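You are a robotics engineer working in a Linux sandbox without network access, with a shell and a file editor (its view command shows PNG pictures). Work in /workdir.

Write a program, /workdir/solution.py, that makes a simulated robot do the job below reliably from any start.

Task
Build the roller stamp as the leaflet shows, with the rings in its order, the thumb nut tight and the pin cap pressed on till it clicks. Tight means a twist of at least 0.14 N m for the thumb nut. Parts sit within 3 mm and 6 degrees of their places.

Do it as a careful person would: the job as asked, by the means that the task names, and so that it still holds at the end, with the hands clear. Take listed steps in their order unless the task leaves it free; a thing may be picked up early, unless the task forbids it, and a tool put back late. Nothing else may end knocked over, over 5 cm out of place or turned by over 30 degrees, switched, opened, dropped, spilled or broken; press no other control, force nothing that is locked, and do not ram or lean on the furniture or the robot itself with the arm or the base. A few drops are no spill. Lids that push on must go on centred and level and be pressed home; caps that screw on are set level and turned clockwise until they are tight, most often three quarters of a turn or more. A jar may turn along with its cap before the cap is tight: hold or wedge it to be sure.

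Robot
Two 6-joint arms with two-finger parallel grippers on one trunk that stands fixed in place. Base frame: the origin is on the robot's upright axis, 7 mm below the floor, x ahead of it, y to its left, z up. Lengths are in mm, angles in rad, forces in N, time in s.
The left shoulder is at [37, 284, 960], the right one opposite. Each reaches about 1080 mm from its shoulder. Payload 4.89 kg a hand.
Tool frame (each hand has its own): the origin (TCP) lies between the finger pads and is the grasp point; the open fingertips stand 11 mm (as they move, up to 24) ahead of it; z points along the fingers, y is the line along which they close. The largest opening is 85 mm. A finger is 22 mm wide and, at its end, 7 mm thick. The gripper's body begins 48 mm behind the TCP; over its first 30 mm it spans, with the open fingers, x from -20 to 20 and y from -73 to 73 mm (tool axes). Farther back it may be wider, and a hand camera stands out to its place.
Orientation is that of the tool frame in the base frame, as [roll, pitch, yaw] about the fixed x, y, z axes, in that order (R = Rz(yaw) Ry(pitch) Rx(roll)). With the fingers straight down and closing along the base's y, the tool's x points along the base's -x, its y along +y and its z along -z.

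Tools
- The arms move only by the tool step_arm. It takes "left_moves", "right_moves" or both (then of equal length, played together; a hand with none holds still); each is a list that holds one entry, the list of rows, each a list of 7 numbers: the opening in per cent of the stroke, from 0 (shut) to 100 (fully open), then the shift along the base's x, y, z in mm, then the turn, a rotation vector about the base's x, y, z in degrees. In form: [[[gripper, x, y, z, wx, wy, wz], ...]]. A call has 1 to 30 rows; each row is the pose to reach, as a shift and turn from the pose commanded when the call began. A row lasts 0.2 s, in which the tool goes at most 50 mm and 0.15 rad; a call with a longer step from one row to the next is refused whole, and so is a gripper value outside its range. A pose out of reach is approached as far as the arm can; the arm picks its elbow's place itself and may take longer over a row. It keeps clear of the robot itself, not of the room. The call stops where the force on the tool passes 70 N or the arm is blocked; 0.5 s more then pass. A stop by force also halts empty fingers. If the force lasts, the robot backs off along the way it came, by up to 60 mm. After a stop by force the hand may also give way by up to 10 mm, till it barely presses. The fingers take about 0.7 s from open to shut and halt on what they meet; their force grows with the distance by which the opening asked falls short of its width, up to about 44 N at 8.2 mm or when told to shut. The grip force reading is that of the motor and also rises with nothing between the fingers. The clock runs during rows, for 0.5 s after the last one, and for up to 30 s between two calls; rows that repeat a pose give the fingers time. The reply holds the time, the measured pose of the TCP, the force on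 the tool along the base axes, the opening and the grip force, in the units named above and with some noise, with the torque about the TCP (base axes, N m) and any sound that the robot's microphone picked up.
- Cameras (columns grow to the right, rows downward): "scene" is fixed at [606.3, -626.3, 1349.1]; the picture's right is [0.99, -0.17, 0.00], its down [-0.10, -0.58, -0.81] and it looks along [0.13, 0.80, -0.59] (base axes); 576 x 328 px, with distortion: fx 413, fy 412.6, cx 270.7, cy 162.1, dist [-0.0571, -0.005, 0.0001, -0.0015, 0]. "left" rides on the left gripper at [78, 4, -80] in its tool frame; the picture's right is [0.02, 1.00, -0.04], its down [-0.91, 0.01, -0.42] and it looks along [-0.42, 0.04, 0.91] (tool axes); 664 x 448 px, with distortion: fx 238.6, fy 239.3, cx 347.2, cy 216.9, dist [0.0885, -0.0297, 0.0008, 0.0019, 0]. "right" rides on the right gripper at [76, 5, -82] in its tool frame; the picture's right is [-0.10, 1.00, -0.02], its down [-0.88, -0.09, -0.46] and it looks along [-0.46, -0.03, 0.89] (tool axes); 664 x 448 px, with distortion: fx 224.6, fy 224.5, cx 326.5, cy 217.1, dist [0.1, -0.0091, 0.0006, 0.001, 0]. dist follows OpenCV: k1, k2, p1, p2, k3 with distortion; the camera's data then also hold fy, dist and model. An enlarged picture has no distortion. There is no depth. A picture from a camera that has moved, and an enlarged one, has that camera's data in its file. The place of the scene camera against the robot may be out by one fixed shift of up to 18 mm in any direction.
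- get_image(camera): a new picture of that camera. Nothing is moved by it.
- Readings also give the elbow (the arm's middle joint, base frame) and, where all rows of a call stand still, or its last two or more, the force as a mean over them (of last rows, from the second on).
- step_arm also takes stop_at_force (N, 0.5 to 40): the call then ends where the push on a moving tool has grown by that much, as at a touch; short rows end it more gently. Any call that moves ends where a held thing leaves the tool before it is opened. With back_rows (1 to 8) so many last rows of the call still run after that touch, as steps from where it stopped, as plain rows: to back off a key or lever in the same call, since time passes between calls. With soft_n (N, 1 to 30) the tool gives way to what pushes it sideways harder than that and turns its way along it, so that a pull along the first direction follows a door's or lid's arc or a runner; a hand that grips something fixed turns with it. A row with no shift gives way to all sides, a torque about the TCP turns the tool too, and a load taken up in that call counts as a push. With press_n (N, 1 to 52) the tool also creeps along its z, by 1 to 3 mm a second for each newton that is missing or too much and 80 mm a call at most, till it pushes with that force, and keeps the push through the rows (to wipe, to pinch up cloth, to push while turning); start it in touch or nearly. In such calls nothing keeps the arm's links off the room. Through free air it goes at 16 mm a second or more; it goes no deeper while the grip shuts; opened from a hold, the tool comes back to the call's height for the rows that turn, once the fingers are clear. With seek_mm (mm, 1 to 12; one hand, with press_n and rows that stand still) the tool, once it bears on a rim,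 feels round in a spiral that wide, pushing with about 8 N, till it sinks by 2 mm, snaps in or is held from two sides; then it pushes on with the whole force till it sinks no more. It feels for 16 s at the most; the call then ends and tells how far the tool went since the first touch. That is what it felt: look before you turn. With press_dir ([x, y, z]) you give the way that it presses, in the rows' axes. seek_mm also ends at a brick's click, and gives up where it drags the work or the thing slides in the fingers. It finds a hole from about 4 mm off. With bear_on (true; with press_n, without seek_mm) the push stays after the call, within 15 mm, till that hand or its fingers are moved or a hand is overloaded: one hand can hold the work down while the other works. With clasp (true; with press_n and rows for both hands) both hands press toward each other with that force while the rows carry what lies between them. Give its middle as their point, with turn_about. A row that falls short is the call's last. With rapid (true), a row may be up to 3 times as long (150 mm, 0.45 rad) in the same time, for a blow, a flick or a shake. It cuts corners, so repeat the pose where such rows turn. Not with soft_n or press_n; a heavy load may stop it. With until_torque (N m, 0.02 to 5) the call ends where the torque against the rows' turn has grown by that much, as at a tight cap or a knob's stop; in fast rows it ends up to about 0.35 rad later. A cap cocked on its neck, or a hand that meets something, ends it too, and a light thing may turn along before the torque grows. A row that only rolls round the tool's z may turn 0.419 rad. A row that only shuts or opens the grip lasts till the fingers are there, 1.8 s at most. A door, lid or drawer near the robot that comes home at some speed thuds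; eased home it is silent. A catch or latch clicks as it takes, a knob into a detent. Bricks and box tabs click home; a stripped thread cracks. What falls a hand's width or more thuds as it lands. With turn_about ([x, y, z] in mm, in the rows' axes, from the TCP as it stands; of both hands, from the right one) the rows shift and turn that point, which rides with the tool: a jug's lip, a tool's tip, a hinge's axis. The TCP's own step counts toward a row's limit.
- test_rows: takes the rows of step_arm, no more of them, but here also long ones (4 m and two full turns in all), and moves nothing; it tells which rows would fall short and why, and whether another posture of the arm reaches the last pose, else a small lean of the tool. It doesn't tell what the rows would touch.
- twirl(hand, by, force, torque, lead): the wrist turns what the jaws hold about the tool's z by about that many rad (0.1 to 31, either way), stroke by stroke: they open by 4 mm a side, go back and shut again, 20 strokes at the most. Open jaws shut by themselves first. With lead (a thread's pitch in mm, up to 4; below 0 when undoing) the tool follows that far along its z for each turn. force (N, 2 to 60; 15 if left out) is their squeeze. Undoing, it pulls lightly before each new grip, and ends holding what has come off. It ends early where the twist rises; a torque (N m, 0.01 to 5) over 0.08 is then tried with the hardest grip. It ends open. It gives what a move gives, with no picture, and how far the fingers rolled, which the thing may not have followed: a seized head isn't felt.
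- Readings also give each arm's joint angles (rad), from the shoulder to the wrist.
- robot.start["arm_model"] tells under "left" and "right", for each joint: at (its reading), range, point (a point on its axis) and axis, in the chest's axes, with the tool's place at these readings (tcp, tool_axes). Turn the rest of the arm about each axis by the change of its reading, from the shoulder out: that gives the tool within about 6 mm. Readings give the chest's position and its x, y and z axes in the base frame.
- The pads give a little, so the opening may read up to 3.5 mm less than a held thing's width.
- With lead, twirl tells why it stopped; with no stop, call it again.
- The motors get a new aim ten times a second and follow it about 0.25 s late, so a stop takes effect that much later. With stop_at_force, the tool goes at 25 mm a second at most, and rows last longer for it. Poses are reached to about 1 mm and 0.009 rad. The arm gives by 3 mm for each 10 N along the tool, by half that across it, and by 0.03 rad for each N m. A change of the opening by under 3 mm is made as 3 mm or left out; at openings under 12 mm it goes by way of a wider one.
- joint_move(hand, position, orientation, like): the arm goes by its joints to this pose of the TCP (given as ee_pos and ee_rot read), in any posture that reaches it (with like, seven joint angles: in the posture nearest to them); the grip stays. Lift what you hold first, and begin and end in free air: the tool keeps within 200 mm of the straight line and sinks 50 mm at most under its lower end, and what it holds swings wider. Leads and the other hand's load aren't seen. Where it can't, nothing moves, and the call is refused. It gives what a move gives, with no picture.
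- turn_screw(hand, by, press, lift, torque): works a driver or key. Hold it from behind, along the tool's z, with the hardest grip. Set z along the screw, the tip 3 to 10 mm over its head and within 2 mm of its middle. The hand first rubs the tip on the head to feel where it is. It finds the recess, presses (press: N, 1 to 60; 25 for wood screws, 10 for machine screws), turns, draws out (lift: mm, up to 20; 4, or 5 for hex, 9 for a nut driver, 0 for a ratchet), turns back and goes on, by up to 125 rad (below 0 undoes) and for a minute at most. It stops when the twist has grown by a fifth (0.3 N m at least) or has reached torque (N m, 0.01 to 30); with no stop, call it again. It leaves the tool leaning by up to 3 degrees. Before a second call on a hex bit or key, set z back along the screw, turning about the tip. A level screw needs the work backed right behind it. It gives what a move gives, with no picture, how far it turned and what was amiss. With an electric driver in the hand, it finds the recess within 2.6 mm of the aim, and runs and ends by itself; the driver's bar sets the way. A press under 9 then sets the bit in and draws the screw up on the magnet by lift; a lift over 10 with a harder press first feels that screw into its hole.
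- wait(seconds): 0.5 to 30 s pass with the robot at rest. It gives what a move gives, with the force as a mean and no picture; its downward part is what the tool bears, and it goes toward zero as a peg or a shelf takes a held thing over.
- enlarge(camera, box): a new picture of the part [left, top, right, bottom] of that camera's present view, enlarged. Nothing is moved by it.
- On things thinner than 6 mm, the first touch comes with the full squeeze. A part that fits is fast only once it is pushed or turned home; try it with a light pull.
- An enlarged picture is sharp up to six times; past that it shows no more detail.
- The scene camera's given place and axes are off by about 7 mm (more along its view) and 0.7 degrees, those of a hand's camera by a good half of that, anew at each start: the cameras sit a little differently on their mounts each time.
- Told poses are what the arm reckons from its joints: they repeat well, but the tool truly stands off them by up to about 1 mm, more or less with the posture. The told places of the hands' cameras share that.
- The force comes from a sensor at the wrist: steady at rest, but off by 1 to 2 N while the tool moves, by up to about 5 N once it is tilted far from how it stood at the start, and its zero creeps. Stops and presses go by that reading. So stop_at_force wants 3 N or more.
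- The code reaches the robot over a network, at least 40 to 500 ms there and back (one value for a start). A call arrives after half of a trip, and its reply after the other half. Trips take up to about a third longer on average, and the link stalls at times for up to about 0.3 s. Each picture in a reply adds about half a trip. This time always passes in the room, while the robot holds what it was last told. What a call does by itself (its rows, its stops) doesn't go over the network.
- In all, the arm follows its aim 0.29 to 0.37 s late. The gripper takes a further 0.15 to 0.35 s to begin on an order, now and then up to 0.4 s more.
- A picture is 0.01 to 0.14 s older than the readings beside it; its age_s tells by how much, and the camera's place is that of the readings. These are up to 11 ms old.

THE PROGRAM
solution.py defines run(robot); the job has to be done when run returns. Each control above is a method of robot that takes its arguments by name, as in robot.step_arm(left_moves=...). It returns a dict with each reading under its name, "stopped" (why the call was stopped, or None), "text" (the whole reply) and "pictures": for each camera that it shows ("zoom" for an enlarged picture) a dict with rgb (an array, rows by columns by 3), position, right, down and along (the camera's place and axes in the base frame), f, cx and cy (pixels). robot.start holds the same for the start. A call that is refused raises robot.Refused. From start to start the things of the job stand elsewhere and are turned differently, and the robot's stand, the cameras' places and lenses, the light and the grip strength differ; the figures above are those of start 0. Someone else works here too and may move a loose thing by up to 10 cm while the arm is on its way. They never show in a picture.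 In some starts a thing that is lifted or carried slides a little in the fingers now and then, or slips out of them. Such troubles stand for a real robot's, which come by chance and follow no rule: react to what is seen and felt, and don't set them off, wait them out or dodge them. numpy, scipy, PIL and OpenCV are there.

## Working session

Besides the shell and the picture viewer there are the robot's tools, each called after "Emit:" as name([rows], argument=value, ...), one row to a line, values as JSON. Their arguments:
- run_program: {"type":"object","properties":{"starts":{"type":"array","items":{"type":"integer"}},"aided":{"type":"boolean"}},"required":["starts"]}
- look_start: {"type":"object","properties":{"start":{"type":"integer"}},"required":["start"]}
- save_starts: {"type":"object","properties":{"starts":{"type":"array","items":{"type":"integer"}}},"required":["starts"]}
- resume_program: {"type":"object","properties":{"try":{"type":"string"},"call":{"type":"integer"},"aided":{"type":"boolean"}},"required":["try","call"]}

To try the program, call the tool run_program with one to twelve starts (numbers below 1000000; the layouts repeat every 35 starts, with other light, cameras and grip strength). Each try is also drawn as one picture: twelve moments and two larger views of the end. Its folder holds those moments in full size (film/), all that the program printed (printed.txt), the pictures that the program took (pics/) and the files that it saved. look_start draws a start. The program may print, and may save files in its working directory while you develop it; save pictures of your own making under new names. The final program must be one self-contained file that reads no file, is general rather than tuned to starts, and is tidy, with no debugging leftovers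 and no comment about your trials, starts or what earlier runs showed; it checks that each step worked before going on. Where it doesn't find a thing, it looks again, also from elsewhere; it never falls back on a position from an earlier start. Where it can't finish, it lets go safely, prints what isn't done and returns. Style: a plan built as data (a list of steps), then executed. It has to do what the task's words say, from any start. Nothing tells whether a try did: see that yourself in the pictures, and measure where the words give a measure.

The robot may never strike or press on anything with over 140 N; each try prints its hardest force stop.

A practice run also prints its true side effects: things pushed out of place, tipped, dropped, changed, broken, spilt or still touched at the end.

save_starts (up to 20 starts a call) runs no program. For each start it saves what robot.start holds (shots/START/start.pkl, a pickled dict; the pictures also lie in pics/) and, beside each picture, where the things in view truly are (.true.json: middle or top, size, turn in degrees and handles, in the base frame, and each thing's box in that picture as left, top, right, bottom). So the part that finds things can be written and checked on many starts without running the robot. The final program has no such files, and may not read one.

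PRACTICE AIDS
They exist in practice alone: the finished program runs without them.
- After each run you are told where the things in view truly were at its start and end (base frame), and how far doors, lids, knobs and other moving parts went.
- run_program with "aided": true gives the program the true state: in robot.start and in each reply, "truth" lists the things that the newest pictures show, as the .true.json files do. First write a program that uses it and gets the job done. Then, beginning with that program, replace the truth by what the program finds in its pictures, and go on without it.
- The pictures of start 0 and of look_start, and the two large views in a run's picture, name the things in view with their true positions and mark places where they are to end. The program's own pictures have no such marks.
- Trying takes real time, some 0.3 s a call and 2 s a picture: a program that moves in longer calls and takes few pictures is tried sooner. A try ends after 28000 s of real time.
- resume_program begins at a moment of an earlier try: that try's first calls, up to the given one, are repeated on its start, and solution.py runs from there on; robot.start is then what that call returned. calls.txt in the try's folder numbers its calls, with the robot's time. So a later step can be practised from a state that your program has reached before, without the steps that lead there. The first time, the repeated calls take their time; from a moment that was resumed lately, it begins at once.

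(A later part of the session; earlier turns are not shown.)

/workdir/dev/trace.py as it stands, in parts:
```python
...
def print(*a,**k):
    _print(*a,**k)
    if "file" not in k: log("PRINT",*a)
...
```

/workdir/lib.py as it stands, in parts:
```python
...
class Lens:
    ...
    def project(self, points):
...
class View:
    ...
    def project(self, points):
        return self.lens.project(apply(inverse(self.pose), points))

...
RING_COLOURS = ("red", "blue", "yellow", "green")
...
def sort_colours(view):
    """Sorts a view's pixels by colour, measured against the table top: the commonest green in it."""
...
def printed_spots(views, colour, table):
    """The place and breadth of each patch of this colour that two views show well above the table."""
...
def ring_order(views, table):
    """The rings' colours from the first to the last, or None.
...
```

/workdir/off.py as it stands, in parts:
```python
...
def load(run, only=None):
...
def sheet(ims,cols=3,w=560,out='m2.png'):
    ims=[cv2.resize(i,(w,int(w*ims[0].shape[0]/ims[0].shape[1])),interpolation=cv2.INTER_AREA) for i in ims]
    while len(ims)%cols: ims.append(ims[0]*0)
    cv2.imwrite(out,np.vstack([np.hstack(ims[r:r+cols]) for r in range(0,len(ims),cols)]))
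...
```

```bash
cd /workdir && cat src/84_building* src/86_fastening* src/90_plan*; cat dev/rec.py dev/trace.py dev/p.py dev/drop.py; cat ls.sh lg.sh vf.py
```

```text
# ---------------------------------------------------------------------- putting the parts on


def lookout(bench, axes, post, hanging=25.0):
    """A pose from which the hand's camera sees the post, past what hangs so far below the TCP."""
    top = bench.loose["handle"].world((post, 0, POST_TOP[AXLE]))
    return pose_of(top + (hanging + 18) * UP - 28 * axes[:, 0], axes)


def look_down_on(bench, post):
    """Brings the nearest hand over a post, and the handle's pose up to date."""
    hand = bench.nearest_hand(find(bench, "handle").position)
    travel(bench, hand, lookout(bench, tool_axes(heading(-hand.pose[:3, 0])), post))
    hand.set_grip(max(hand.grip, 45))
    look_closely(bench, hand, "handle")
    return hand


def seats(bench, name, post, height):
    """The poses in which a part may sit on its post."""
    spot = bench.loose["handle"].world((post, 0, height))
    yaws = bench.on_handle("hub").yaw + np.arange(0, 360, 60) if name.endswith("ring") else np.arange(0, 360, 15)
    return [(0, pose_of(spot, spin(yaw))) for yaw in yaws]


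def way_to_seat(bench, name, post, height):
    """How to take a part to its seat; one that lies too far, hemmed in or fallen over is first laid ready."""
    for _ in range(5):
        handle = find(bench, "handle")
        if unhandiness(bench, handle.position, spin(90)) > 40:
            place_handle(bench)
        thing = find(bench, name)
        targets = seats(bench, name, post, height)
        transfer = thing.tilt < UPRIGHT and best_transfer(bench.terrain(name), bench.hands, KINDS[name], thing, targets)
        if transfer:
            return transfer
        lay_ready(bench, name)
    raise Setback(f"there is no way to bring the {name} to its seat")


def aim(bench, hand, name, post, height):
    """The seat of the part in the hand, as that hand's own camera shows it."""
    look_closely(bench, hand, "handle")
    if name.endswith("ring"):
        hub = look_at_mounted(bench, hand, "hub", yaws=range(-30, 30, 2))
        bench.note_mounted("hub", AXLE, POST_FOOT, hub.yaw)
        spot = hub.world((0, 0, height - POST_FOOT))
    else:
        spot = look_at_mounted(bench, hand, "handle", box(POST_TOP, (0,), (40, POST_TOP[AXLE]))).world((post, 0, height))
    look_at_load(hand)
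    yaw = heading((hand.pose @ hand.load.pose)[:3, 0])
    return pose_of(spot, spin(yaw + wrap(hub.yaw - yaw, 60) if name.endswith("ring") else yaw))


def slide_on(hand, seat, drop, feel_for_hole):
    """Lowers the held part over its post with a light push; tells whether it came down to its seat."""
    def left_to_go():
        if not hand.grips:
            raise Setback("the part slipped out of the fingers")
        return (hand.pose @ hand.load.pose)[2, 3] - seat[2, 3]

    above = shifted(seat, (drop + 5) * UP) @ inverse(hand.load.pose)
    hand.move(at_height(above, hand.pose[2, 3]))
    hand.move(above, FINE, stride=15.0)
    for _ in range(2):
        hand.press(6, 1 + left_to_go() / 15)
        if left_to_go() < 3:
            return True
    if feel_for_hole:
        hand.press(7, 0.6, seek_mm=3)
    else:
        hand.play([[0, 0, 0, 0, 0, 7 * np.sin(phase)] for phase in np.linspace(0, 2 * np.pi, 20)], press_n=5)
    hand.press(6, 1 + max(left_to_go(), 0) / 15)
    return left_to_go() < 3


def is_seated(bench, name, post, height):
    """Looks whether the part sits in its place, and notes it if so."""
    hand = look_down_on(bench, post)
    kind, others = KINDS[name], bench.stamp_without(name)
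    seat = Thing(kind.shape, pose_of(bench.loose["handle"].world((post, 0, height))), bench.scale)
    view = hand.look_at(surroundings(seat.corners, 6))
    starts = [search(view, seat, 2.0, range(0, kind.period + 1, 4), others)]
    thing, shown = best_fit(view, starts, (0.7, 0.7, 1.5, 2, 2, 3), others, reach=1.0)
    if shown < 1.2 * SEEN or np.linalg.norm(thing.position - seat.position) > 3 or thing.tilt > 5:
        return False
    bench.note_mounted(name, post, height, thing.yaw)
    return True


def mount(bench, name, post, height):
    """Takes a part from the table and slides it down a post until its foot is at that height."""
    if name not in bench.loose and bench.taken and bench.taken[0] == name and is_seated(bench, name, post, height):
        return
    transfer = way_to_seat(bench, name, post, height)
    hand, axes = transfer.hand, tool_axes(heading(-transfer.release[:3, 0]))
    pick_up(bench, name, transfer)
    for attempt in range(3):
        travel(bench, hand, lookout(bench, axes, post, hand.load.position[2]))
        seat = aim(bench, hand, name, post, height)
        if slide_on(hand, seat, (POST_TOP[post] - height) * bench.scale, feel_for_hole=attempt > 0):
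            break
    else:
        raise Setback(f"the {name} does not slide on")
    let_go(hand)
    if not is_seated(bench, name, post, height):
        raise Setback(f"the {name} does not sit in its place")


def mount_ring(bench, index):
    mount(bench, bench.order[index] + " ring", AXLE, POST_FOOT + FLANGE_TOP + index * RING_HEIGHT)


# ----------------------------------------------------------------------------------- fastening

PITCH = 1.0
TIGHT, AIMED_TWIST = 0.14, 0.22  # N m
STROKE_TURN = 300.0


def steady_handle(bench):
    """One hand takes hold of the handle's grip, leaning away from the axle."""
    hand, grasp = brace(bench, bench.loose["handle"])
    travel(bench, hand, shifted(grasp, HOVER * UP))
    hand.set_grip(bench.width("handle") + OPEN_BY)
    look_closely(bench, hand, "handle")
    hand.move(shifted(brace(bench, bench.loose["handle"])[1], 30 * UP), FINE)
    if hand.lower(29, force=6):
        raise Setback("something is in the way of holding the handle")
    hand.set_grip(bench.width("handle") - SQUEEZE)
    if abs(hand.opening - bench.width("handle")) > 4:
        raise Setback("the fingers did not close on the handle")
    return hand


def take_nut(bench, hand):
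    """Winds the open hand back, and grips the nut where the camera shows it; gives the nut's height."""
    axes = tool_axes(hand.bearing(hand.pose) + STROKE_TURN / 2)
    hand.move(pose_of(hand.pose[:3, 3], axes))
    nut = look_at_mounted(bench, hand, "thumb nut", slack=(0.5, 0.5, 3))
    height = bench.loose["handle"].local(nut.position)[2]
    bench.note_mounted("thumb nut", AXLE, height, nut.yaw)
    hand.move(grasp_on(KINDS["thumb nut"], nut, axes, UP), FINE, stride=10.0)
    hand.set_grip(bench.width("thumb nut") - SQUEEZE)
    if not hand.grips:
        raise Setback("the fingers did not close on the thumb nut")
    return height


def run_down(hand):
    """One quick clockwise stroke; tells whether the nut met resistance."""
    rows = [[0, 0, -PITCH * angle / 360, 0, 0, -angle] for angle in np.linspace(0, STROKE_TURN, 31)[1:]]
    return bool(hand.play(rows, until_torque=0.08)["stopped"])


def twist_home(hand):
    """Turns on in small steps, reading the twist at rest after each; gives the greatest."""
    readings = [hand.twist]
    while len(readings) < 30 and max(readings) - readings[0] < AIMED_TWIST:
        hand.play([[0, 0, 0, 0, 0, -3]] * 3)
        readings.append(hand.twist)
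    return max(readings)


def tighten_nut(bench):
    """Screws the nut down with one hand while the other keeps the handle from turning along."""
    place_handle(bench)
    holder = steady_handle(bench)
    hand = bench.partner(holder)
    above = pose_of(bench.on_handle("thumb nut").position + 60 * UP, tool_axes())
    hand.set_grip(bench.width("thumb nut") + OPEN_BY)
    hand.move(at_height(above, above[2, 3] + 60))
    hand.move(above)
    look_closely(bench, hand, "handle")
    snug, twist = False, 0.0
    for _ in range(18):
        height = take_nut(bench, hand)
        strained = twist_home(hand) if snug else None
        snug = not snug and run_down(hand)
        hand.set_grip(bench.width("thumb nut") + 12)
        if strained is not None:
            twist = strained - hand.twist
            if twist > TIGHT + 0.015:
                break
    hand.move(above)
    park(hand)
    let_go(holder)
    park(holder)
    if twist < TIGHT or height > NUT_SEAT + 2.5:
        raise Setback("the thumb nut is not tight")
    print(f"The thumb nut took a twist of {twist:.2f} N m.")


def press_cap(bench):
    """Presses on the cap with the shut fingertips, a little harder each time, till it clicks."""
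    hand = look_down_on(bench, PIN)
    if not hand.clicked:
        cap = look_at_mounted(bench, hand, "pin cap")
        above = pose_of((*cap.position[:2], cap.corners[:, 2].max() + fingertip(0) + 4), tool_axes(heading(-hand.pose[:3, 0])))
        hand.set_grip(0)
        hand.move(at_height(above, hand.pose[2, 3]))
        hand.move(above, FINE, stride=10.0)
        for force in range(4, 53, 6):
            if not hand.clicked:
                hand.press(force, 2)
        hand.move(shifted(above, 15 * UP))
        look_down_on(bench, PIN)
    look_at_mounted(bench, hand, "pin cap")
    if not hand.clicked:
        raise Setback("the pin cap did not click")


# ------------------------------------------------------------------------------------ the plan


def clear_hands(bench):
    """Puts back what a hand still carries, to be looked for anew, lets go of everything and takes both hands away."""
    for hand in sorted(bench.hands, key=lambda hand: -hand.pose[2, 3]):
        hand.rest()
        if hand.load and hand.grips:
            put_down(bench, hand, *bench.taken)
            del bench.loose[bench.taken[0]]
        if hand.load or hand.grips:
            let_go(hand)
        park(hand)


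@dataclass(frozen=True)
class Step:
    text: str
    action: Callable
    arguments: tuple = ()
    attempts: int = 8


PLAN = [
    Step("find the parts", survey_table, attempts=4),
    Step("read the order of the rings from the leaflet", read_leaflet, attempts=5),
    Step("lay the handle where both hands can work on it", place_handle),
    Step("put the hub on the axle", mount, ("hub", AXLE, POST_FOOT)),
    *(Step(f"put ring {index + 1} on the hub", mount_ring, (index,)) for index in range(len(RING_COLOURS))),
    Step("put the side disc on the axle", mount, ("side disc", AXLE, DISC_SEAT)),
    Step("set the thumb nut on the thread", mount, ("thumb nut", AXLE, THREAD_START)),
    Step("tighten the thumb nut", tighten_nut, attempts=4),
    Step("put the ink roller on the pin", mount, ("ink roller", PIN, POST_FOOT)),
    Step("set the pin cap on the pin", mount, ("pin cap", PIN, CAP_SEAT)),
    Step("press the pin cap on till it clicks", press_cap, attempts=3),
    Step("take the hands away", clear_hands, attempts=2),
]


def carry_out(step, bench, mishaps):
    """Tries a step until it has worked; after a setback the hands are cleared and it begins anew."""
    for _ in range(step.attempts):
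        try:
            step.action(bench, *step.arguments)
            return True
        except mishaps as mishap:
            print(f"Setback in the step '{step.text}': {mishap}.")
        for _ in range(3):
            try:
                clear_hands(bench)
                break
            except mishaps as mishap:
                print(f"Setback in clearing the hands: {mishap}.")
    return False


def run(robot):
    bench = Bench(robot)
    for number, step in enumerate(PLAN):
        if not carry_out(step, bench, (Setback, robot.Refused)):
            print("Not done: " + "; ".join(left.text for left in PLAN[number:]) + ".")
            return
    print("The roller stamp is built, with its rings in the order " + ", ".join(bench.order) + ".")


# ---- dev only: records every View
import pickle, time
_count = [0]
_vinit = View.__init__
TAG = [""]
def _rec_init(self, picture, hand):
    _vinit(self, picture, hand)
    _count[0] += 1
    self.number = _count[0]
    d = {k: v for k, v in picture.items() if k != "rgb"}
    d["png"] = cv2.imencode(".png", np.asarray(picture["rgb"], np.uint8))[1]
    pickle.dump(dict(picture=d, side=hand.side, mount=hand.mount, opening=hand.opening, correction=hand.correction, tag=TAG[0], load=hand.load and ([n for n,k in KINDS.items() if k.shape is hand.load.shape or n=='handle'][-1],hand.load.pose,hand.load.scale)),
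                open("v%03d.pkl" % _count[0], "wb"))
View.__init__ = _rec_init

np.set_printoptions(suppress=True, precision=2, linewidth=200)
def log(*a):
    with open("log.txt", "a") as f: print("[v%d]" % _count[0], *[round(float(x), 3) if isinstance(x, (float, np.floating)) else x for x in a], file=f)
def desc(p):
    return f"{p[:3,3]} yaw {heading(p[:3,0]):.1f} tilt {p[:2,2]*57.3}"
def ball(c, r):
    return np.array(c) + r * np.vstack([np.eye(3), -np.eye(3)])


# ---- dev only: traces calls and fits
NAMES={'roller stamp handle':'handle','roller hub':'hub','blue bone ring':'blue ring','red heart ring':'red ring','yellow paw ring':'yellow ring','green dot ring':'green ring','side disc':'side disc','ink roller':'ink roller','thumb nut':'thumb nut','pin cap':'pin cap'}
TRUTH={}
class Spy:
    def __init__(self, robot):
        self.r=robot; self.start=robot.start; self.Refused=robot.Refused; self.n=0; self.note(robot.start)
    def note(self, rep):
        for t in rep.get("truth") or []:
            if t["name"] in NAMES: TRUTH[NAMES[t["name"]]]=t
    def __getattr__(self, name):
        def call(**kw):
            self.n+=1
            try: rep=getattr(self.r,name)(**kw)
            except self.r.Refused as e:
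                log("#%d REFUSED"%self.n,name,str(e)); raise
            self.note(rep)
            if 'left_ee_pos' in rep: self.last=rep
            if name not in ("get_image","enlarge"):
                side=kw.get("hand") or ("left" if "left_moves" in kw else "right")
                opts={k:v for k,v in kw.items() if "moves" not in k}; mv=kw.get(side+"_moves")
                log("  #%d"%self.n,name if name!="step_arm" else "",side[0],np.array(mv[0][-1]).round(1) if mv else "",opts or "","->",np.array(rep[side+"_ee_pos"]),"F",np.array(rep[side+"_contact_force"]),"Tz",rep[side+"_wrist_torque"][2],"w",rep[side+"_gripper_width"],rep["stopped"] or "",
                    *[l for l in rep["text"].split("\n") if not l.startswith(("left_","right_","t:","chest","stopped","truth")) and l.strip() and "picture" not in l and "joints allow" not in l])
            return rep
        return call
def tdesc(name):
    t=TRUTH.get(name)
    if not t: return ""
    c=np.array(t["centre"],float)
    if name=="handle": c=c+spin(t["yaw"])[:,0]*30.7*t["size"][0]/162.5
    return f"TRUE {c[:2]} z {t['foot_top_z']} yaw {t['yaw']}"+(f" tilt {t['tilt']}" if t.get("tilt") else "")
FITS=[]; LAST=[None,0]; SPY=[None]
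def keep(name,thing):
    FITS.append((_count[0],name,thing.pose,thing.scale)); pickle.dump(FITS,open("fits.pkl","wb"))
def after(fn):
    def deco(f):
        old=globals()[fn]
        def new(*a,**k):
            try: r=old(*a,**k)
            except Setback as e:
                log("SETBACK in",fn,e,"support",LAST[1]); raise
            f(r,*a,**k); return r
        globals()[fn]=new
    return deco
def name_of(t): return ([n for n,k in KINDS.items() if k.shape is t.shape] or ["handle"])[0]
@after("best_fit")
def _(r,view,*a,**k):
    LAST[:]=r; t=r[0]; n=name_of(t); who=sys._getframe(2).f_code.co_name; extra=""
    if who=="look_at_load": extra=f"in hand {t.position}"; t=t.at(view.hand.pose@t.pose)
    if FITS and FITS[-1][0]==_count[0]: FITS.pop()
    log(who,n,desc(t.pose),"up %.1f"%t.pose[2,2] if t.tilt>20 else "","sup",r[1],extra,tdesc(n)); keep(n,t)
def stock(b):
    log("stock: table",b.table,"scale",b.scale,"true",TRUTH.get("handle") and TRUTH["handle"]["size"][0]/162.5,"missing",set(KINDS)-{*b.loose,*b.mounted})
    for n,t in b.loose.items(): log("    ",n,desc(t.pose),tdesc(n))
@after("inspect")
def _(r,b,views,name,spot):
    t=r[1]; log("inspect",name,"spot",spot,"score",r[0],"middle",t.middle,"tilt",t.tilt,"foot",t.corners[:,2].min(),tdesc(name)); keep(name,t)
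    pickle.dump(dict(name=name,spot=spot,views=[v.number for v in views],close=_count[0],truth=TRUTH.get(name),table=b.table,scale=b.scale,mounted=b.mounted,loose={n:t.pose for n,t in b.loose.items()}),open("stray_%03d.pkl"%_count[0],"wb"))
@after("best_transfer")
def _(r,terrain,hands,kind,thing,*a,**k):
    log("transfer",name_of(thing),r and (r.hand.side,desc(r.grasp),desc(r.release),"w%d cost %.0f awk %.1f %.1f"%(kind.width,r.cost,awkwardness(terrain,r.hand,r.grasp,kind.width*thing.scale+OPEN_BY),awkwardness(terrain,r.hand,r.release,kind.width*thing.scale+EASE_BY))))
@after("slide_on")
def _(r,hand,seat,*a,**k):
    log("slid",r,(hand.pose@hand.load.pose)[:3,3]-seat[:3,3])
@after("is_seated")
def _(r,b,name,post,height):
    log("seated",r,b.loose["handle"].local(LAST[0].position)-(post,0,height))
@after("take_nut")
def _(r,*a): log("nut height",r)
@after("twist_home")
def _(r,*a): log("twist",r,"grip",SPY[0].last["left_finger_force"],SPY[0].last["right_finger_force"])
_carry=carry_out
def carry_out(step,b,mishaps):
    i=PLAN.index(step); log("=====",i,step.text,"call",SPY[0].n,"real %d"%(time.time()-T0))
    if i==1: stock(b)
    if b.clutter is not None: save_state(b,i,b.order)
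    return _carry(step,b,mishaps)
_print=print
def print(*a,**k):
    _print(*a,**k)
    if "file" not in k: log("PRINT",*a)
_run=run; T0=time.time()
def run(robot):
    SPY[0]=Spy(robot); _run(SPY[0])
import sys
def save_state(b,label,extra=None):
    d=dict(call=SPY[0].n,table=b.table,scale=b.scale,mounted=b.mounted,loose={n:t.pose for n,t in b.loose.items()},clutter=b.clutter,top=b.top,extra=extra,
           hands=[dict(side=h.side,sign=h.sign,grip=h.grip,shoulder=h.shoulder,lens=h.lens.__dict__,mount=h.mount,correction=h.correction) for h in b.hands])
    pickle.dump(d,open("state_%s.pkl"%label,"wb"))
def restore_state(robot):
    import base64,zlib
    d=pickle.loads(zlib.decompress(base64.b64decode(STATE)))
    init=Hand.__init__
    def fake(h,robot,side):
        h.__dict__.update([x for x in d["hands"] if x["side"]==side][0]); l=Lens.__new__(Lens); l.__dict__.update(h.lens); h.lens=l; h.robot=robot; h.load=None; h.clicked=False; h.read(robot.start)
    Hand.__init__=fake; b=Bench(robot); Hand.__init__=init
    b.table,b.scale,b.clutter,b.top=d["table"],d["scale"],d["clutter"],d["top"]
    b.loose={n:Thing(KINDS[n].shape,p,b.scale) for n,p in d["loose"].items()}
    for n,p in d["mounted"].items(): b.note_mounted(n,p[0,3]/b.scale,p[2,3]/b.scale,heading(p[:3,0])+b.loose["handle"].yaw)
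    b.first_views=[]; b.first_places=[]; b.order=d["extra"]
    return b

SEED=1; DROPS={"blue ring":1,"thumb nut":1,"ink roller":1,"pin cap":1}
TUMBLE={"hub":("side",),"side disc":("side",),"thumb nut":("side","down"),"pin cap":("side","down")}


# ---- dev only: lets go of each part once, to practise finding and taking it again
RNG=[None]; DROPPED=collections.Counter()
_aim=aim
def aim(bench,hand,name,post,height):
    seat=_aim(bench,hand,name,post,height)
    if DROPPED[name]>=DROPS.get(name,0): return seat
    DROPPED[name]+=1
    if RNG[0] is None: RNG[0]=np.random.default_rng(int(bench.table*1000)+SEED)
    r=RNG[0]; mode=r.choice(3,p=(.3,.45,.25)); to=(seat[:3,3]-(hand.pose@hand.load.pose)[:3,3])*(1,1,0)
    if mode==1: hand.move(shifted(hand.pose,to*r.uniform(.4,1)))
    if mode==2:
        hand.move(shifted(hand.pose,-to*2)); hand.move(nudged(hand.pose,np.r_[0,0,0,hand.pose[:3,1]*r.uniform(-35,35)]))
    log("DROP",name,mode); hand.set_grip(hand.opening+10); hand.rest(1)
    raise Setback("let go on purpose")
PLAN[:]=[s for s in PLAN if s.action is not tighten_nut]
def tumble(bench,name,ups):
    for up in ups:
        thing=find(bench,name)
        if up=="side": up=max(faces(4),key=lambda u:(thing.pose[:3,:3]@u)[0]); lying=turn(swing(up,UP))
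        else: lying=FINGERS_DOWN
        cost=lambda spots,axes: np.maximum(np.min([h.distance(spots) for h in bench.hands],axis=0)-740,0)/2+10*(1-axes[0,2])
        log("TUMBLE",name,up)
        relocate(bench,name,[(KINDS[name],thing,free_places(bench,name,[spin(y)@lying for y in range(0,360,30)],cost))])
    del bench.loose[name]; bench.taken=None
for _n,_u in TUMBLE.items():
    _i=[i for i,s in enumerate(PLAN) if s.arguments[:1]==(_n,)][0]
    PLAN.insert(_i,Step("tumble "+_n,tumble,(_n,_u),attempts=2))
#!/bin/bash
# short log
/workdir/lg.sh $1 | grep -v -E 'look_closely handle|look_at_mounted|look_at_load|slid True|is_seated|let go on purpose' | sed -E 's/ +/ /g; s/([0-9]\.[0-9])[0-9]+( |\])/\1\2/g' | cut -c1-190
#!/bin/bash
# lg.sh START [all]
R=$(ls -d /workdir/runs/*_start$1|tail -1)
if [ -n "$2" ]; then cut -c1-260 $R/log.txt; else grep -v '^\[v[0-9]*\]   ' $R/log.txt | sed 's/ tilt \[ *-*0\. *-*0\.\]//'| cut -c1-260; fi
from off import *
import sys
run=sys.argv[1] if '/' in sys.argv[1] else sorted(glob.glob('runs/*_start'+sys.argv[1]))[-1]; ns=list(map(int,sys.argv[2:]))
F=pickle.load(open(run+'/fits.pkl','rb')); ims=[]
for n in ns:
    v=load(run,lambda m,t:m==n)[0][0]
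    f=[f for f in F if f[0]==n] or [f for f in F if f[0]<=n][-1:]
    ims.append(draw(v,[Thing(KINDS[x[1]].shape,x[2],x[3]) for x in f],text=' '.join(x[1] for x in f)))
sheet(ims,min(3,len(ims)),560)
```

```bash
cd /workdir && ls runs; ./ls.sh 8 | tail -30; cat off.py t_leaf.py
```

```text
002_start0
004_start0
005_start0
006_start2
006_start24
007_start2
007_start24
008_start24
009_start24
011_start1
011_start13
011_start17
011_start21
011_start29
011_start33
011_start5
011_start8
012_start2
013_start2
014_start2
015_start2
016_start2
017_start2
018_start2
019_start2
020_start2
021_start2
022_start1
022_start24
022_start33
023_start1
023_start5
024_start13
024_start8
[v16] transfer handle ('left', '[859.0 39.4 768.8] yaw -93.6', '[ 669.9 -176.4 767.4] yaw 100.0 tilt [0. 0.]', 'w26 cost 26 awk 4.0 2.0')
[v19] ===== 3 tumble hub call 57 real 92
[v19] TUMBLE hub [1. 0. 0.]
[v19] transfer hub None
[v19] PRINT Setback in the step 'tumble hub': there is no way to take the hub.
[v26] any_way_up hub [768.0 -45.8 742.7] yaw 87.8 tilt [-0.2 0.0] sup 0.9 TRUE [768. -46.] z [740.0, 788.0] yaw 148.0
[v26] any_way_up hub [768. -45.8 742.7] yaw 27.8 tilt [-0.2 0.0] sup 0.9 TRUE [768. -46.] z [740.0, 788.0] yaw 148.0
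[v26] any_way_up hub [766.5 -44.8 743.4] yaw 28.6 tilt [ 7.3 -5.3] sup 0.5 TRUE [768. -46.] z [740.0, 788.0] yaw 148.0
[v26] any_way_up hub [769.3 -47.2 741.8] yaw 61.6 tilt [-8.5 17.4] sup 0.4 TRUE [768. -46.] z [740.0, 788.0] yaw 148.0
[v26] any_way_up hub [768.0 -45.8 742.7] yaw 87.8 tilt [-0.2 0.0] sup 0.9 TRUE [768. -46.] z [740.0, 788.0] yaw 148.0
[v26] any_way_up hub [755.5 -37. 783.2] yaw 53.1 tilt [ 8.4 -11. ] up -1.0 sup 0.4 TRUE [768. -46.] z [740.0, 788.0] yaw 148.0
[v26] any_way_up hub [756.8 -38.2 778.3] yaw 109.1 tilt [27.9 -9.6 ] up -0.9 sup 0.5 TRUE [768. -46.] z [740.0, 788.0] yaw 148.0
[v26] any_way_up hub [756.0 -36.7 783.3 ] yaw 108.2 tilt [ 17.1 -13.3] up -0.9 sup 0.5 TRUE [768. -46.] z [740.0, 788.0] yaw 148.0
[v26] any_way_up hub [756.5 -36.3 783.1] yaw 65.5 tilt [ 16.5 -17.1] up -0.9 sup 0.5 TRUE [768. -46.] z [740.0, 788.0] yaw 148.0
[v26] any_way_up hub [756.7 -35.6 782.9] yaw 6.5 tilt [ 17.1 -29.3] up -0.8 sup 0.4 TRUE [768. -46.] z [740.0, 788.0] yaw 148.0
[v26] any_way_up hub [768.5 -46.6 787.9] yaw -34.0 tilt [ 0.2 -0.2] up -1.0 sup 0.4 TRUE [768. -46.] z [740.0, 788.0] yaw 148.0
[v26] any_way_up hub [768.4 -44.7 788.5] yaw 24.5 tilt [ 0.0 -3.0] up -1.0 sup 0.3 TRUE [768. -46.] z [740.0, 788.0] yaw 148.0
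[v26] any_way_up hub [774.5 -52. 787.7] yaw -34.6 tilt [-8.1 7.0] up -1.0 sup 0.4 TRUE [768. -46.] z [740.0, 788.0] yaw 148.0
[v26] any_way_up hub [759.5 -33.7 783.4] yaw -49.6 tilt [ 10.3 -21.1] up -0.9 sup 0.2 TRUE [768. -46.] z [740.0, 788.0] yaw 148.0
[v26] any_way_up hub [768.5 -46.6 787.9] yaw -34.0 tilt [ 0.2 -0.2] up -1.0 sup 0.4 TRUE [768. -46.] z [740.0, 788.0] yaw 148.0
[v26] any_way_up hub [767.0 -46.6 739. ] yaw 124.0 tilt [-14.5 13.3] up 0.9 sup 0.3 TRUE [768. -46.] z [740.0, 788.0] yaw 148.0
[v26] any_way_up hub [778.9 -42.8 742.1] yaw -163.0 tilt [-25.3 3.3] up 0.9 sup 0.2 TRUE [768. -46.] z [740.0, 788.0] yaw 148.0
[v26] any_way_up hub [770.3 -47.9 739.4] yaw 144.6 tilt [-16.8 12.1] up 0.9 sup 0.5 TRUE [768. -46.] z [740.0, 788.0] yaw 148.0
[v26] any_way_up hub [770.0 -47.5 740.6 ] yaw 170.9 tilt [-15.3 15.3] up 0.9 sup 0.5 TRUE [768. -46.] z [740.0, 788.0] yaw 148.0
[v26] any_way_up hub [768.6 -55.7 747.1 ] yaw 92.8 tilt [-16.9 24.4] up 0.9 sup 0.3 TRUE [768. -46.] z [740.0, 788.0] yaw 148.0
[v26] inspect hub spot [765. -42. 762.5] score 0.8 middle [767.9 -45.8 766.5] tilt 0.2 foot 742.8 TRUE [768. -46.] z [740.0, 788.0] yaw 148.0
[v26] TUMBLE hub [1. 0. 0.]
[v26] transfer hub None
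[v26] PRINT Setback in the step 'tumble hub': there is no way to take the hub.
[v26] PRINT Not done: tumble hub; put the hub on the axle; put ring 1 on the hub; put ring 2 on the hub; put ring 3 on the hub; put ring 4 on the hub; tumble side disc; put the side disc on 
from lib import *
import lib, pickle, glob
np.set_printoptions(suppress=True, precision=2, linewidth=200)
KIND={'roller stamp handle':'handle','roller hub':'hub','blue bone ring':'blue ring','red heart ring':'red ring','yellow paw ring':'yellow ring','green dot ring':'green ring','side disc':'side disc','ink roller':'ink roller','thumb nut':'thumb nut','pin cap':'pin cap'}
TRUE={v:k for k,v in KIND.items()}
class H: pass
def load(run, only=None):
    hands={}; views=[]
    for f in sorted(glob.glob(run+'/v*.pkl')):
        n=int(f[-7:-4])
        d=pickle.load(open(f,'rb'))
        if only is not None and not only(n,d['tag']): continue
        h=hands.setdefault(d['side'],H()); h.mount=d['mount']; h.opening=d['opening']; h.correction=d['correction']; h.side=d['side']; h.load=d.get('load') and Thing(KINDS[d['load'][0]].shape,*d['load'][1:])
        d['picture']['rgb']=cv2.imdecode(d['picture']['png'],1)
        v=View(d['picture'],h); v.tag=d['tag']; v.number=n; v.raw=d['picture']['rgb']; views.append(v)
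    try: T=[{t['name']:t for t in tr} for tr in pickle.load(open(run+'/truth.pkl','rb'))]
    except FileNotFoundError: T=None
    return views,hands,T
def draw(v,things,others=(),text=''):
    im=v.raw[...,::-1].copy()
    for t in things:
        e=expected_edges(v,t,others)
        for p in e.pixels: cv2.circle(im,(int(p[0]*16),int(p[1]*16)),16,(255,0,255),-1,cv2.LINE_AA,4)
    im=im[::-1,::-1].copy(); cv2.putText(im,f'{v.number} {text}',(3,18),0,0.6,(0,255,255),1)
    return im
def sheet(ims,cols=3,w=560,out='m2.png'):
    ims=[cv2.resize(i,(w,int(w*ims[0].shape[0]/ims[0].shape[1])),interpolation=cv2.INTER_AREA) for i in ims]
    while len(ims)%cols: ims.append(ims[0]*0)
    cv2.imwrite(out,np.vstack([np.hstack(ims[r:r+cols]) for r in range(0,len(ims),cols)]))
def true_thing(T,n,s=None):
    t=T[n]; s=s or T['roller stamp handle']['size'][0]/162.5
    p=np.array([*t['centre'][:2],t['foot_top_z'][0]]); R=spin(t['yaw'])
    if 'handle' in n: p=p+R[:,0]*30.7*s
    return Thing(KINDS[KIND[n]].shape,pose_of(p,R),s)
from off import *
import sys,time
ims=[]
for run in sys.argv[1:]:
    V,hands,T=load(run,lambda n,t:t=='leaflet'); V=[sort_colours(v) for v in V]; t0=time.time()
    zt=T[0]['roller hub']['foot_top_z'][0]; o=ring_order(V,zt)
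    print(run,o,[n.split()[0] for n in T[0] if 'ring' in n],round(time.time()-t0,2))
    for c in o or RING_COLOURS: print('    ',c,[(p.round().astype(int).tolist(),round(float(b))) for p,b in printed_spots(V,c,zt)][:3])
```

```bash
cd /workdir && ./ls.sh 8 | head -22; cat > t_leaf2.py <<'E'
from off import *
import sys
run=sys.argv[1]; ns=list(map(int,sys.argv[2:4])); zt=float(sys.argv[4])
V=[sort_colours(v) for v in load(run,lambda n,t:n in ns)[0]]
print(ring_order(V,zt))
for c in RING_COLOURS: print('    ',c,[(p.round().astype(int).tolist(),round(float(b))) for p,b in printed_spots(V,c,zt)][:6])
ims=[]
for v in V: ims.append(v.raw[::-1,::-1,::-1].copy())
for v in V:
    im=np.zeros_like(v.raw)
    for c,col in dict(table=(60,90,60),red=(0,0,255),blue=(255,0,0),yellow=(0,255,255),green=(0,255,0)).items(): im[v.colours[c]]=col
    ims.append(im[::-1,::-1].copy())
sheet(ims,2,664)
E
python t_leaf2.py runs/024_start8 13 14 742
```

```text
[v0] ===== 0 find the parts call 0 real 0
[v12] ===== 1 read the order of the rings from the leaflet call 27 real 43
[v12] stock: table 740.5 scale 0.9 true 0.9 missing set()
[v14] PRINT Setback in the step 'read the order of the rings from the leaflet': the leaflet can't be read.
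[v16] ===== 2 lay the handle where both hands can work on it call 41 real 67
[v16] transfer handle ('left', '[859.0 39.4 768.8] yaw -93.6', '[ 669.9 -176.4 767.4] yaw 100.0 tilt [0. 0.]', 'w26 cost 26 awk 4.0 2.0')
[v19] ===== 3 tumble hub call 57 real 92
[v19] TUMBLE hub [1. 0. 0.]
[v19] transfer hub None
[v19] PRINT Setback in the step 'tumble hub': there is no way to take the hub.
[v26] any_way_up hub [768.0 -45.8 742.7] yaw 87.8 tilt [-0.2 0.0] sup 0.9 TRUE [768. -46.] z [740.0, 788.0] yaw 148.0
[v26] any_way_up hub [768. -45.8 742.7] yaw 27.8 tilt [-0.2 0.0] sup 0.9 TRUE [768. -46.] z [740.0, 788.0] yaw 148.0
[v26] any_way_up hub [766.5 -44.8 743.4] yaw 28.6 tilt [ 7.3 -5.3] sup 0.5 TRUE [768. -46.] z [740.0, 788.0] yaw 148.0
[v26] any_way_up hub [769.3 -47.2 741.8] yaw 61.6 tilt [-8.5 17.4] sup 0.4 TRUE [768. -46.] z [740.0, 788.0] yaw 148.0
[v26] any_way_up hub [768.0 -45.8 742.7] yaw 87.8 tilt [-0.2 0.0] sup 0.9 TRUE [768. -46.] z [740.0, 788.0] yaw 148.0
[v26] any_way_up hub [755.5 -37. 783.2] yaw 53.1 tilt [ 8.4 -11. ] up -1.0 sup 0.4 TRUE [768. -46.] z [740.0, 788.0] yaw 148.0
[v26] any_way_up hub [756.8 -38.2 778.3] yaw 109.1 tilt [27.9 -9.6 ] up -0.9 sup 0.5 TRUE [768. -46.] z [740.0, 788.0] yaw 148.0
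[v26] any_way_up hub [756.0 -36.7 783.3 ] yaw 108.2 tilt [ 17.1 -13.3] up -0.9 sup 0.5 TRUE [768. -46.] z [740.0, 788.0] yaw 148.0
[v26] any_way_up hub [756.5 -36.3 783.1] yaw 65.5 tilt [ 16.5 -17.1] up -0.9 sup 0.5 TRUE [768. -46.] z [740.0, 788.0] yaw 148.0
[v26] any_way_up hub [756.7 -35.6 782.9] yaw 6.5 tilt [ 17.1 -29.3] up -0.8 sup 0.4 TRUE [768. -46.] z [740.0, 788.0] yaw 148.0
[v26] any_way_up hub [768.5 -46.6 787.9] yaw -34.0 tilt [ 0.2 -0.2] up -1.0 sup 0.4 TRUE [768. -46.] z [740.0, 788.0] yaw 148.0
[v26] any_way_up hub [768.4 -44.7 788.5] yaw 24.5 tilt [ 0.0 -3.0] up -1.0 sup 0.3 TRUE [768. -46.] z [740.0, 788.0] yaw 148.0
None
     red [([1078, -263, 954], 27), ([1059, 453, 870], 12), ([1093, -305, 983], 9)]
     blue [([1106, 283, 958], 20), ([1117, -164, 947], 15), ([1057, -154, 960], 14), ([763, 15, 1029], 4), ([759, 11, 1030], 4)]
     yellow [([1047, 55, 874], 27), ([1034, -261, 876], 10), ([847, -137, 894], 5), ([772, -37, 996], 4), ([763, -41, 1006], 3)]
     green [([1042, -50, 875], 26), ([1056, -93, 903], 8)]
```

View /workdir/m2.png

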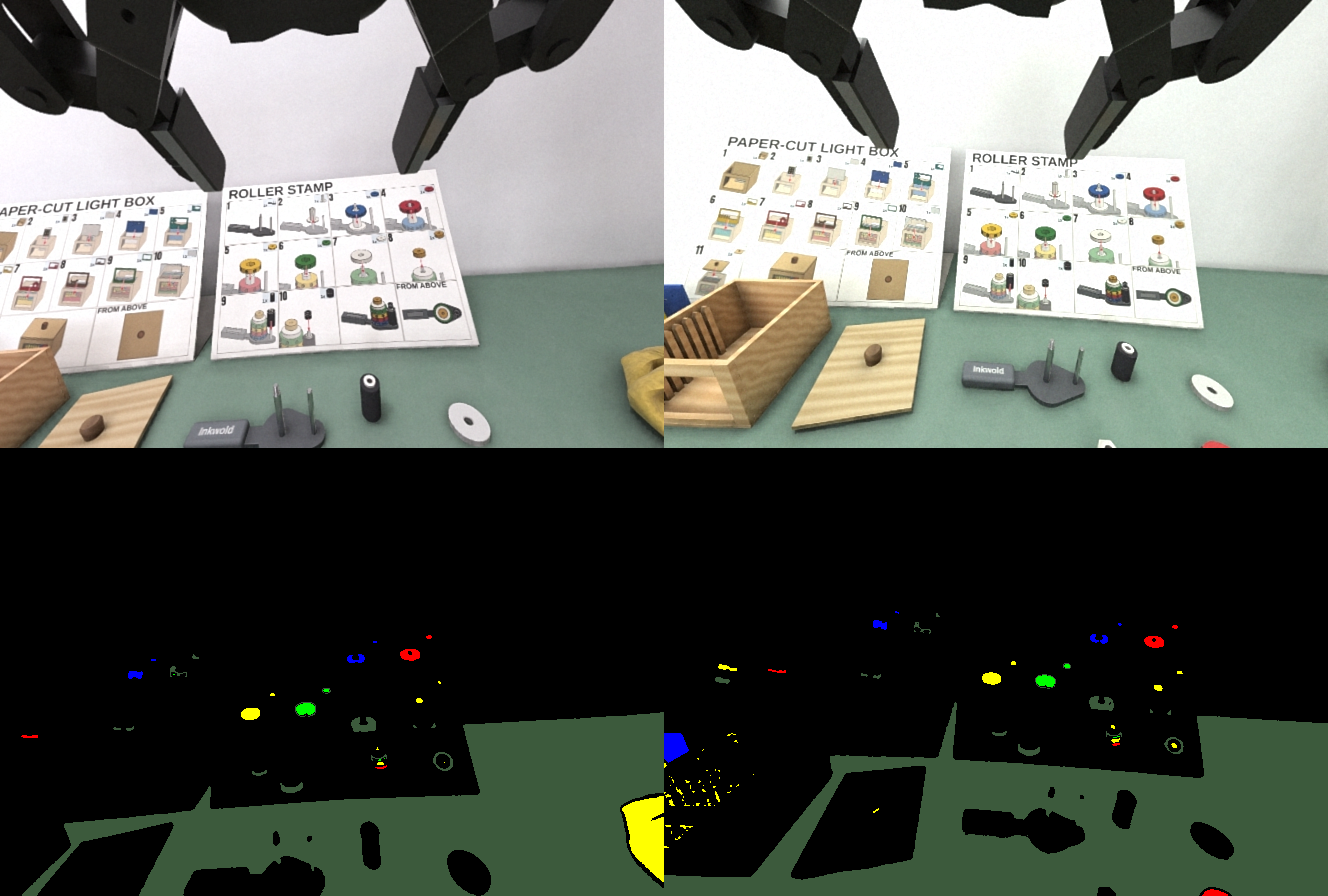

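```bash
cd /workdir && cat > t_leaf3.py <<'E'
from off import *
import sys,re,os
ims=[]
for run in sorted(glob.glob('runs/*')):
    V=[v for v in load(run,lambda n,t:n<=22)[0] if abs(v.tool[2,2]+np.cos(np.radians(48)))<0.03 and v.lens.dist.any()][:2]
    if len(V)<2: continue
    V=[sort_colours(v) for v in V]; zt=V[0].tool[2,3]-320
    o=ring_order(V,zt)
    out=[]
    for c in RING_COLOURS:
        S=[s for s in printed_spots(V,c,zt)]
        out.append(c+str([round(float(b)) for p,b in S][:3]))
    print(run,o,*out)
    r=printed_spots(V,'green',zt)[0][0]
    for v in V:
        im=v.raw[...,::-1].copy(); m=im.copy()
        for c,col in dict(red=(0,0,255),blue=(255,0,0),yellow=(0,255,255),green=(0,255,0)).items(): m[v.colours[c]]=col
        u=v.project(r); f=lambda im:cv2.getRectSubPix(im,(360,140),(float(u[0]),float(u[1])))[::-1,::-1]
        ims+= [f(im),f(m)]
sheet(ims[:64],4,400)
E
python t_leaf3.py
```

```text
runs/011_start1 ('blue', 'red', 'yellow', 'green') red[25] blue[22, 21, 8] yellow[24] green[24, 8]
runs/011_start13 ('red', 'blue', 'yellow', 'green') red[24] blue[22, 21] yellow[27, 3] green[25]
runs/011_start17 ('blue', 'red', 'yellow', 'green') red[27, 18, 15] blue[20, 19, 5] yellow[25, 2] green[23]
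runs/011_start21 ('green', 'red', 'yellow', 'blue') red[26, 17, 9] blue[24, 21, 8] yellow[26, 17, 13] green[20]
runs/011_start29 ('blue', 'red', 'yellow', 'green') red[25, 7] blue[19, 19, 5] yellow[25] green[25, 8]
runs/011_start33 ('blue', 'green', 'yellow', 'red') red[26, 13, 13] blue[21, 19, 18] yellow[22] green[22]
runs/011_start5 ('red', 'blue', 'yellow', 'green') red[25, 10, 9] blue[25, 21, 8] yellow[26, 9, 3] green[26, 8]
runs/011_start8 ('blue', 'red', 'yellow', 'green') red[27, 12, 9] blue[21, 19, 5] yellow[27, 10, 5] green[26, 8]
runs/012_start2 ('blue', 'red', 'yellow', 'green') red[27, 10] blue[22, 22, 9] yellow[30, 15, 12] green[27, 9]
runs/014_start2 ('blue', 'red', 'yellow', 'green') red[27, 10] blue[22, 22, 9] yellow[30, 16, 12] green[27, 9]
runs/018_start2 ('blue', 'red', 'yellow', 'green') red[27, 9] blue[23, 21, 9] yellow[29, 15, 15] green[27, 8]
runs/022_start1 ('blue', 'red', 'yellow', 'green') red[25] blue[22, 20, 5] yellow[24] green[24]
runs/022_start24 ('red', 'green', 'yellow', 'blue') red[25, 17, 15] blue[24, 19, 8] yellow[27, 19, 15] green[24, 8]
runs/022_start33 ('blue', 'green', 'yellow', 'red') red[26, 18, 3] blue[21, 18, 17] yellow[23, 7, 6] green[22]
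runs/023_start1 ('blue', 'red', 'yellow', 'green') red[25] blue[21, 20, 5] yellow[24] green[24]
runs/023_start5 ('red', 'blue', 'yellow', 'green') red[24, 7] blue[24, 22, 9] yellow[26, 9, 4] green[26, 8]
runs/024_start13 ('red', 'blue', 'yellow', 'green') red[24] blue[22, 21, 4] yellow[27, 3] green[24]
runs/024_start8 None red[27, 12, 9] blue[20, 15, 14] yellow[27, 10, 5] green[26, 8]
```

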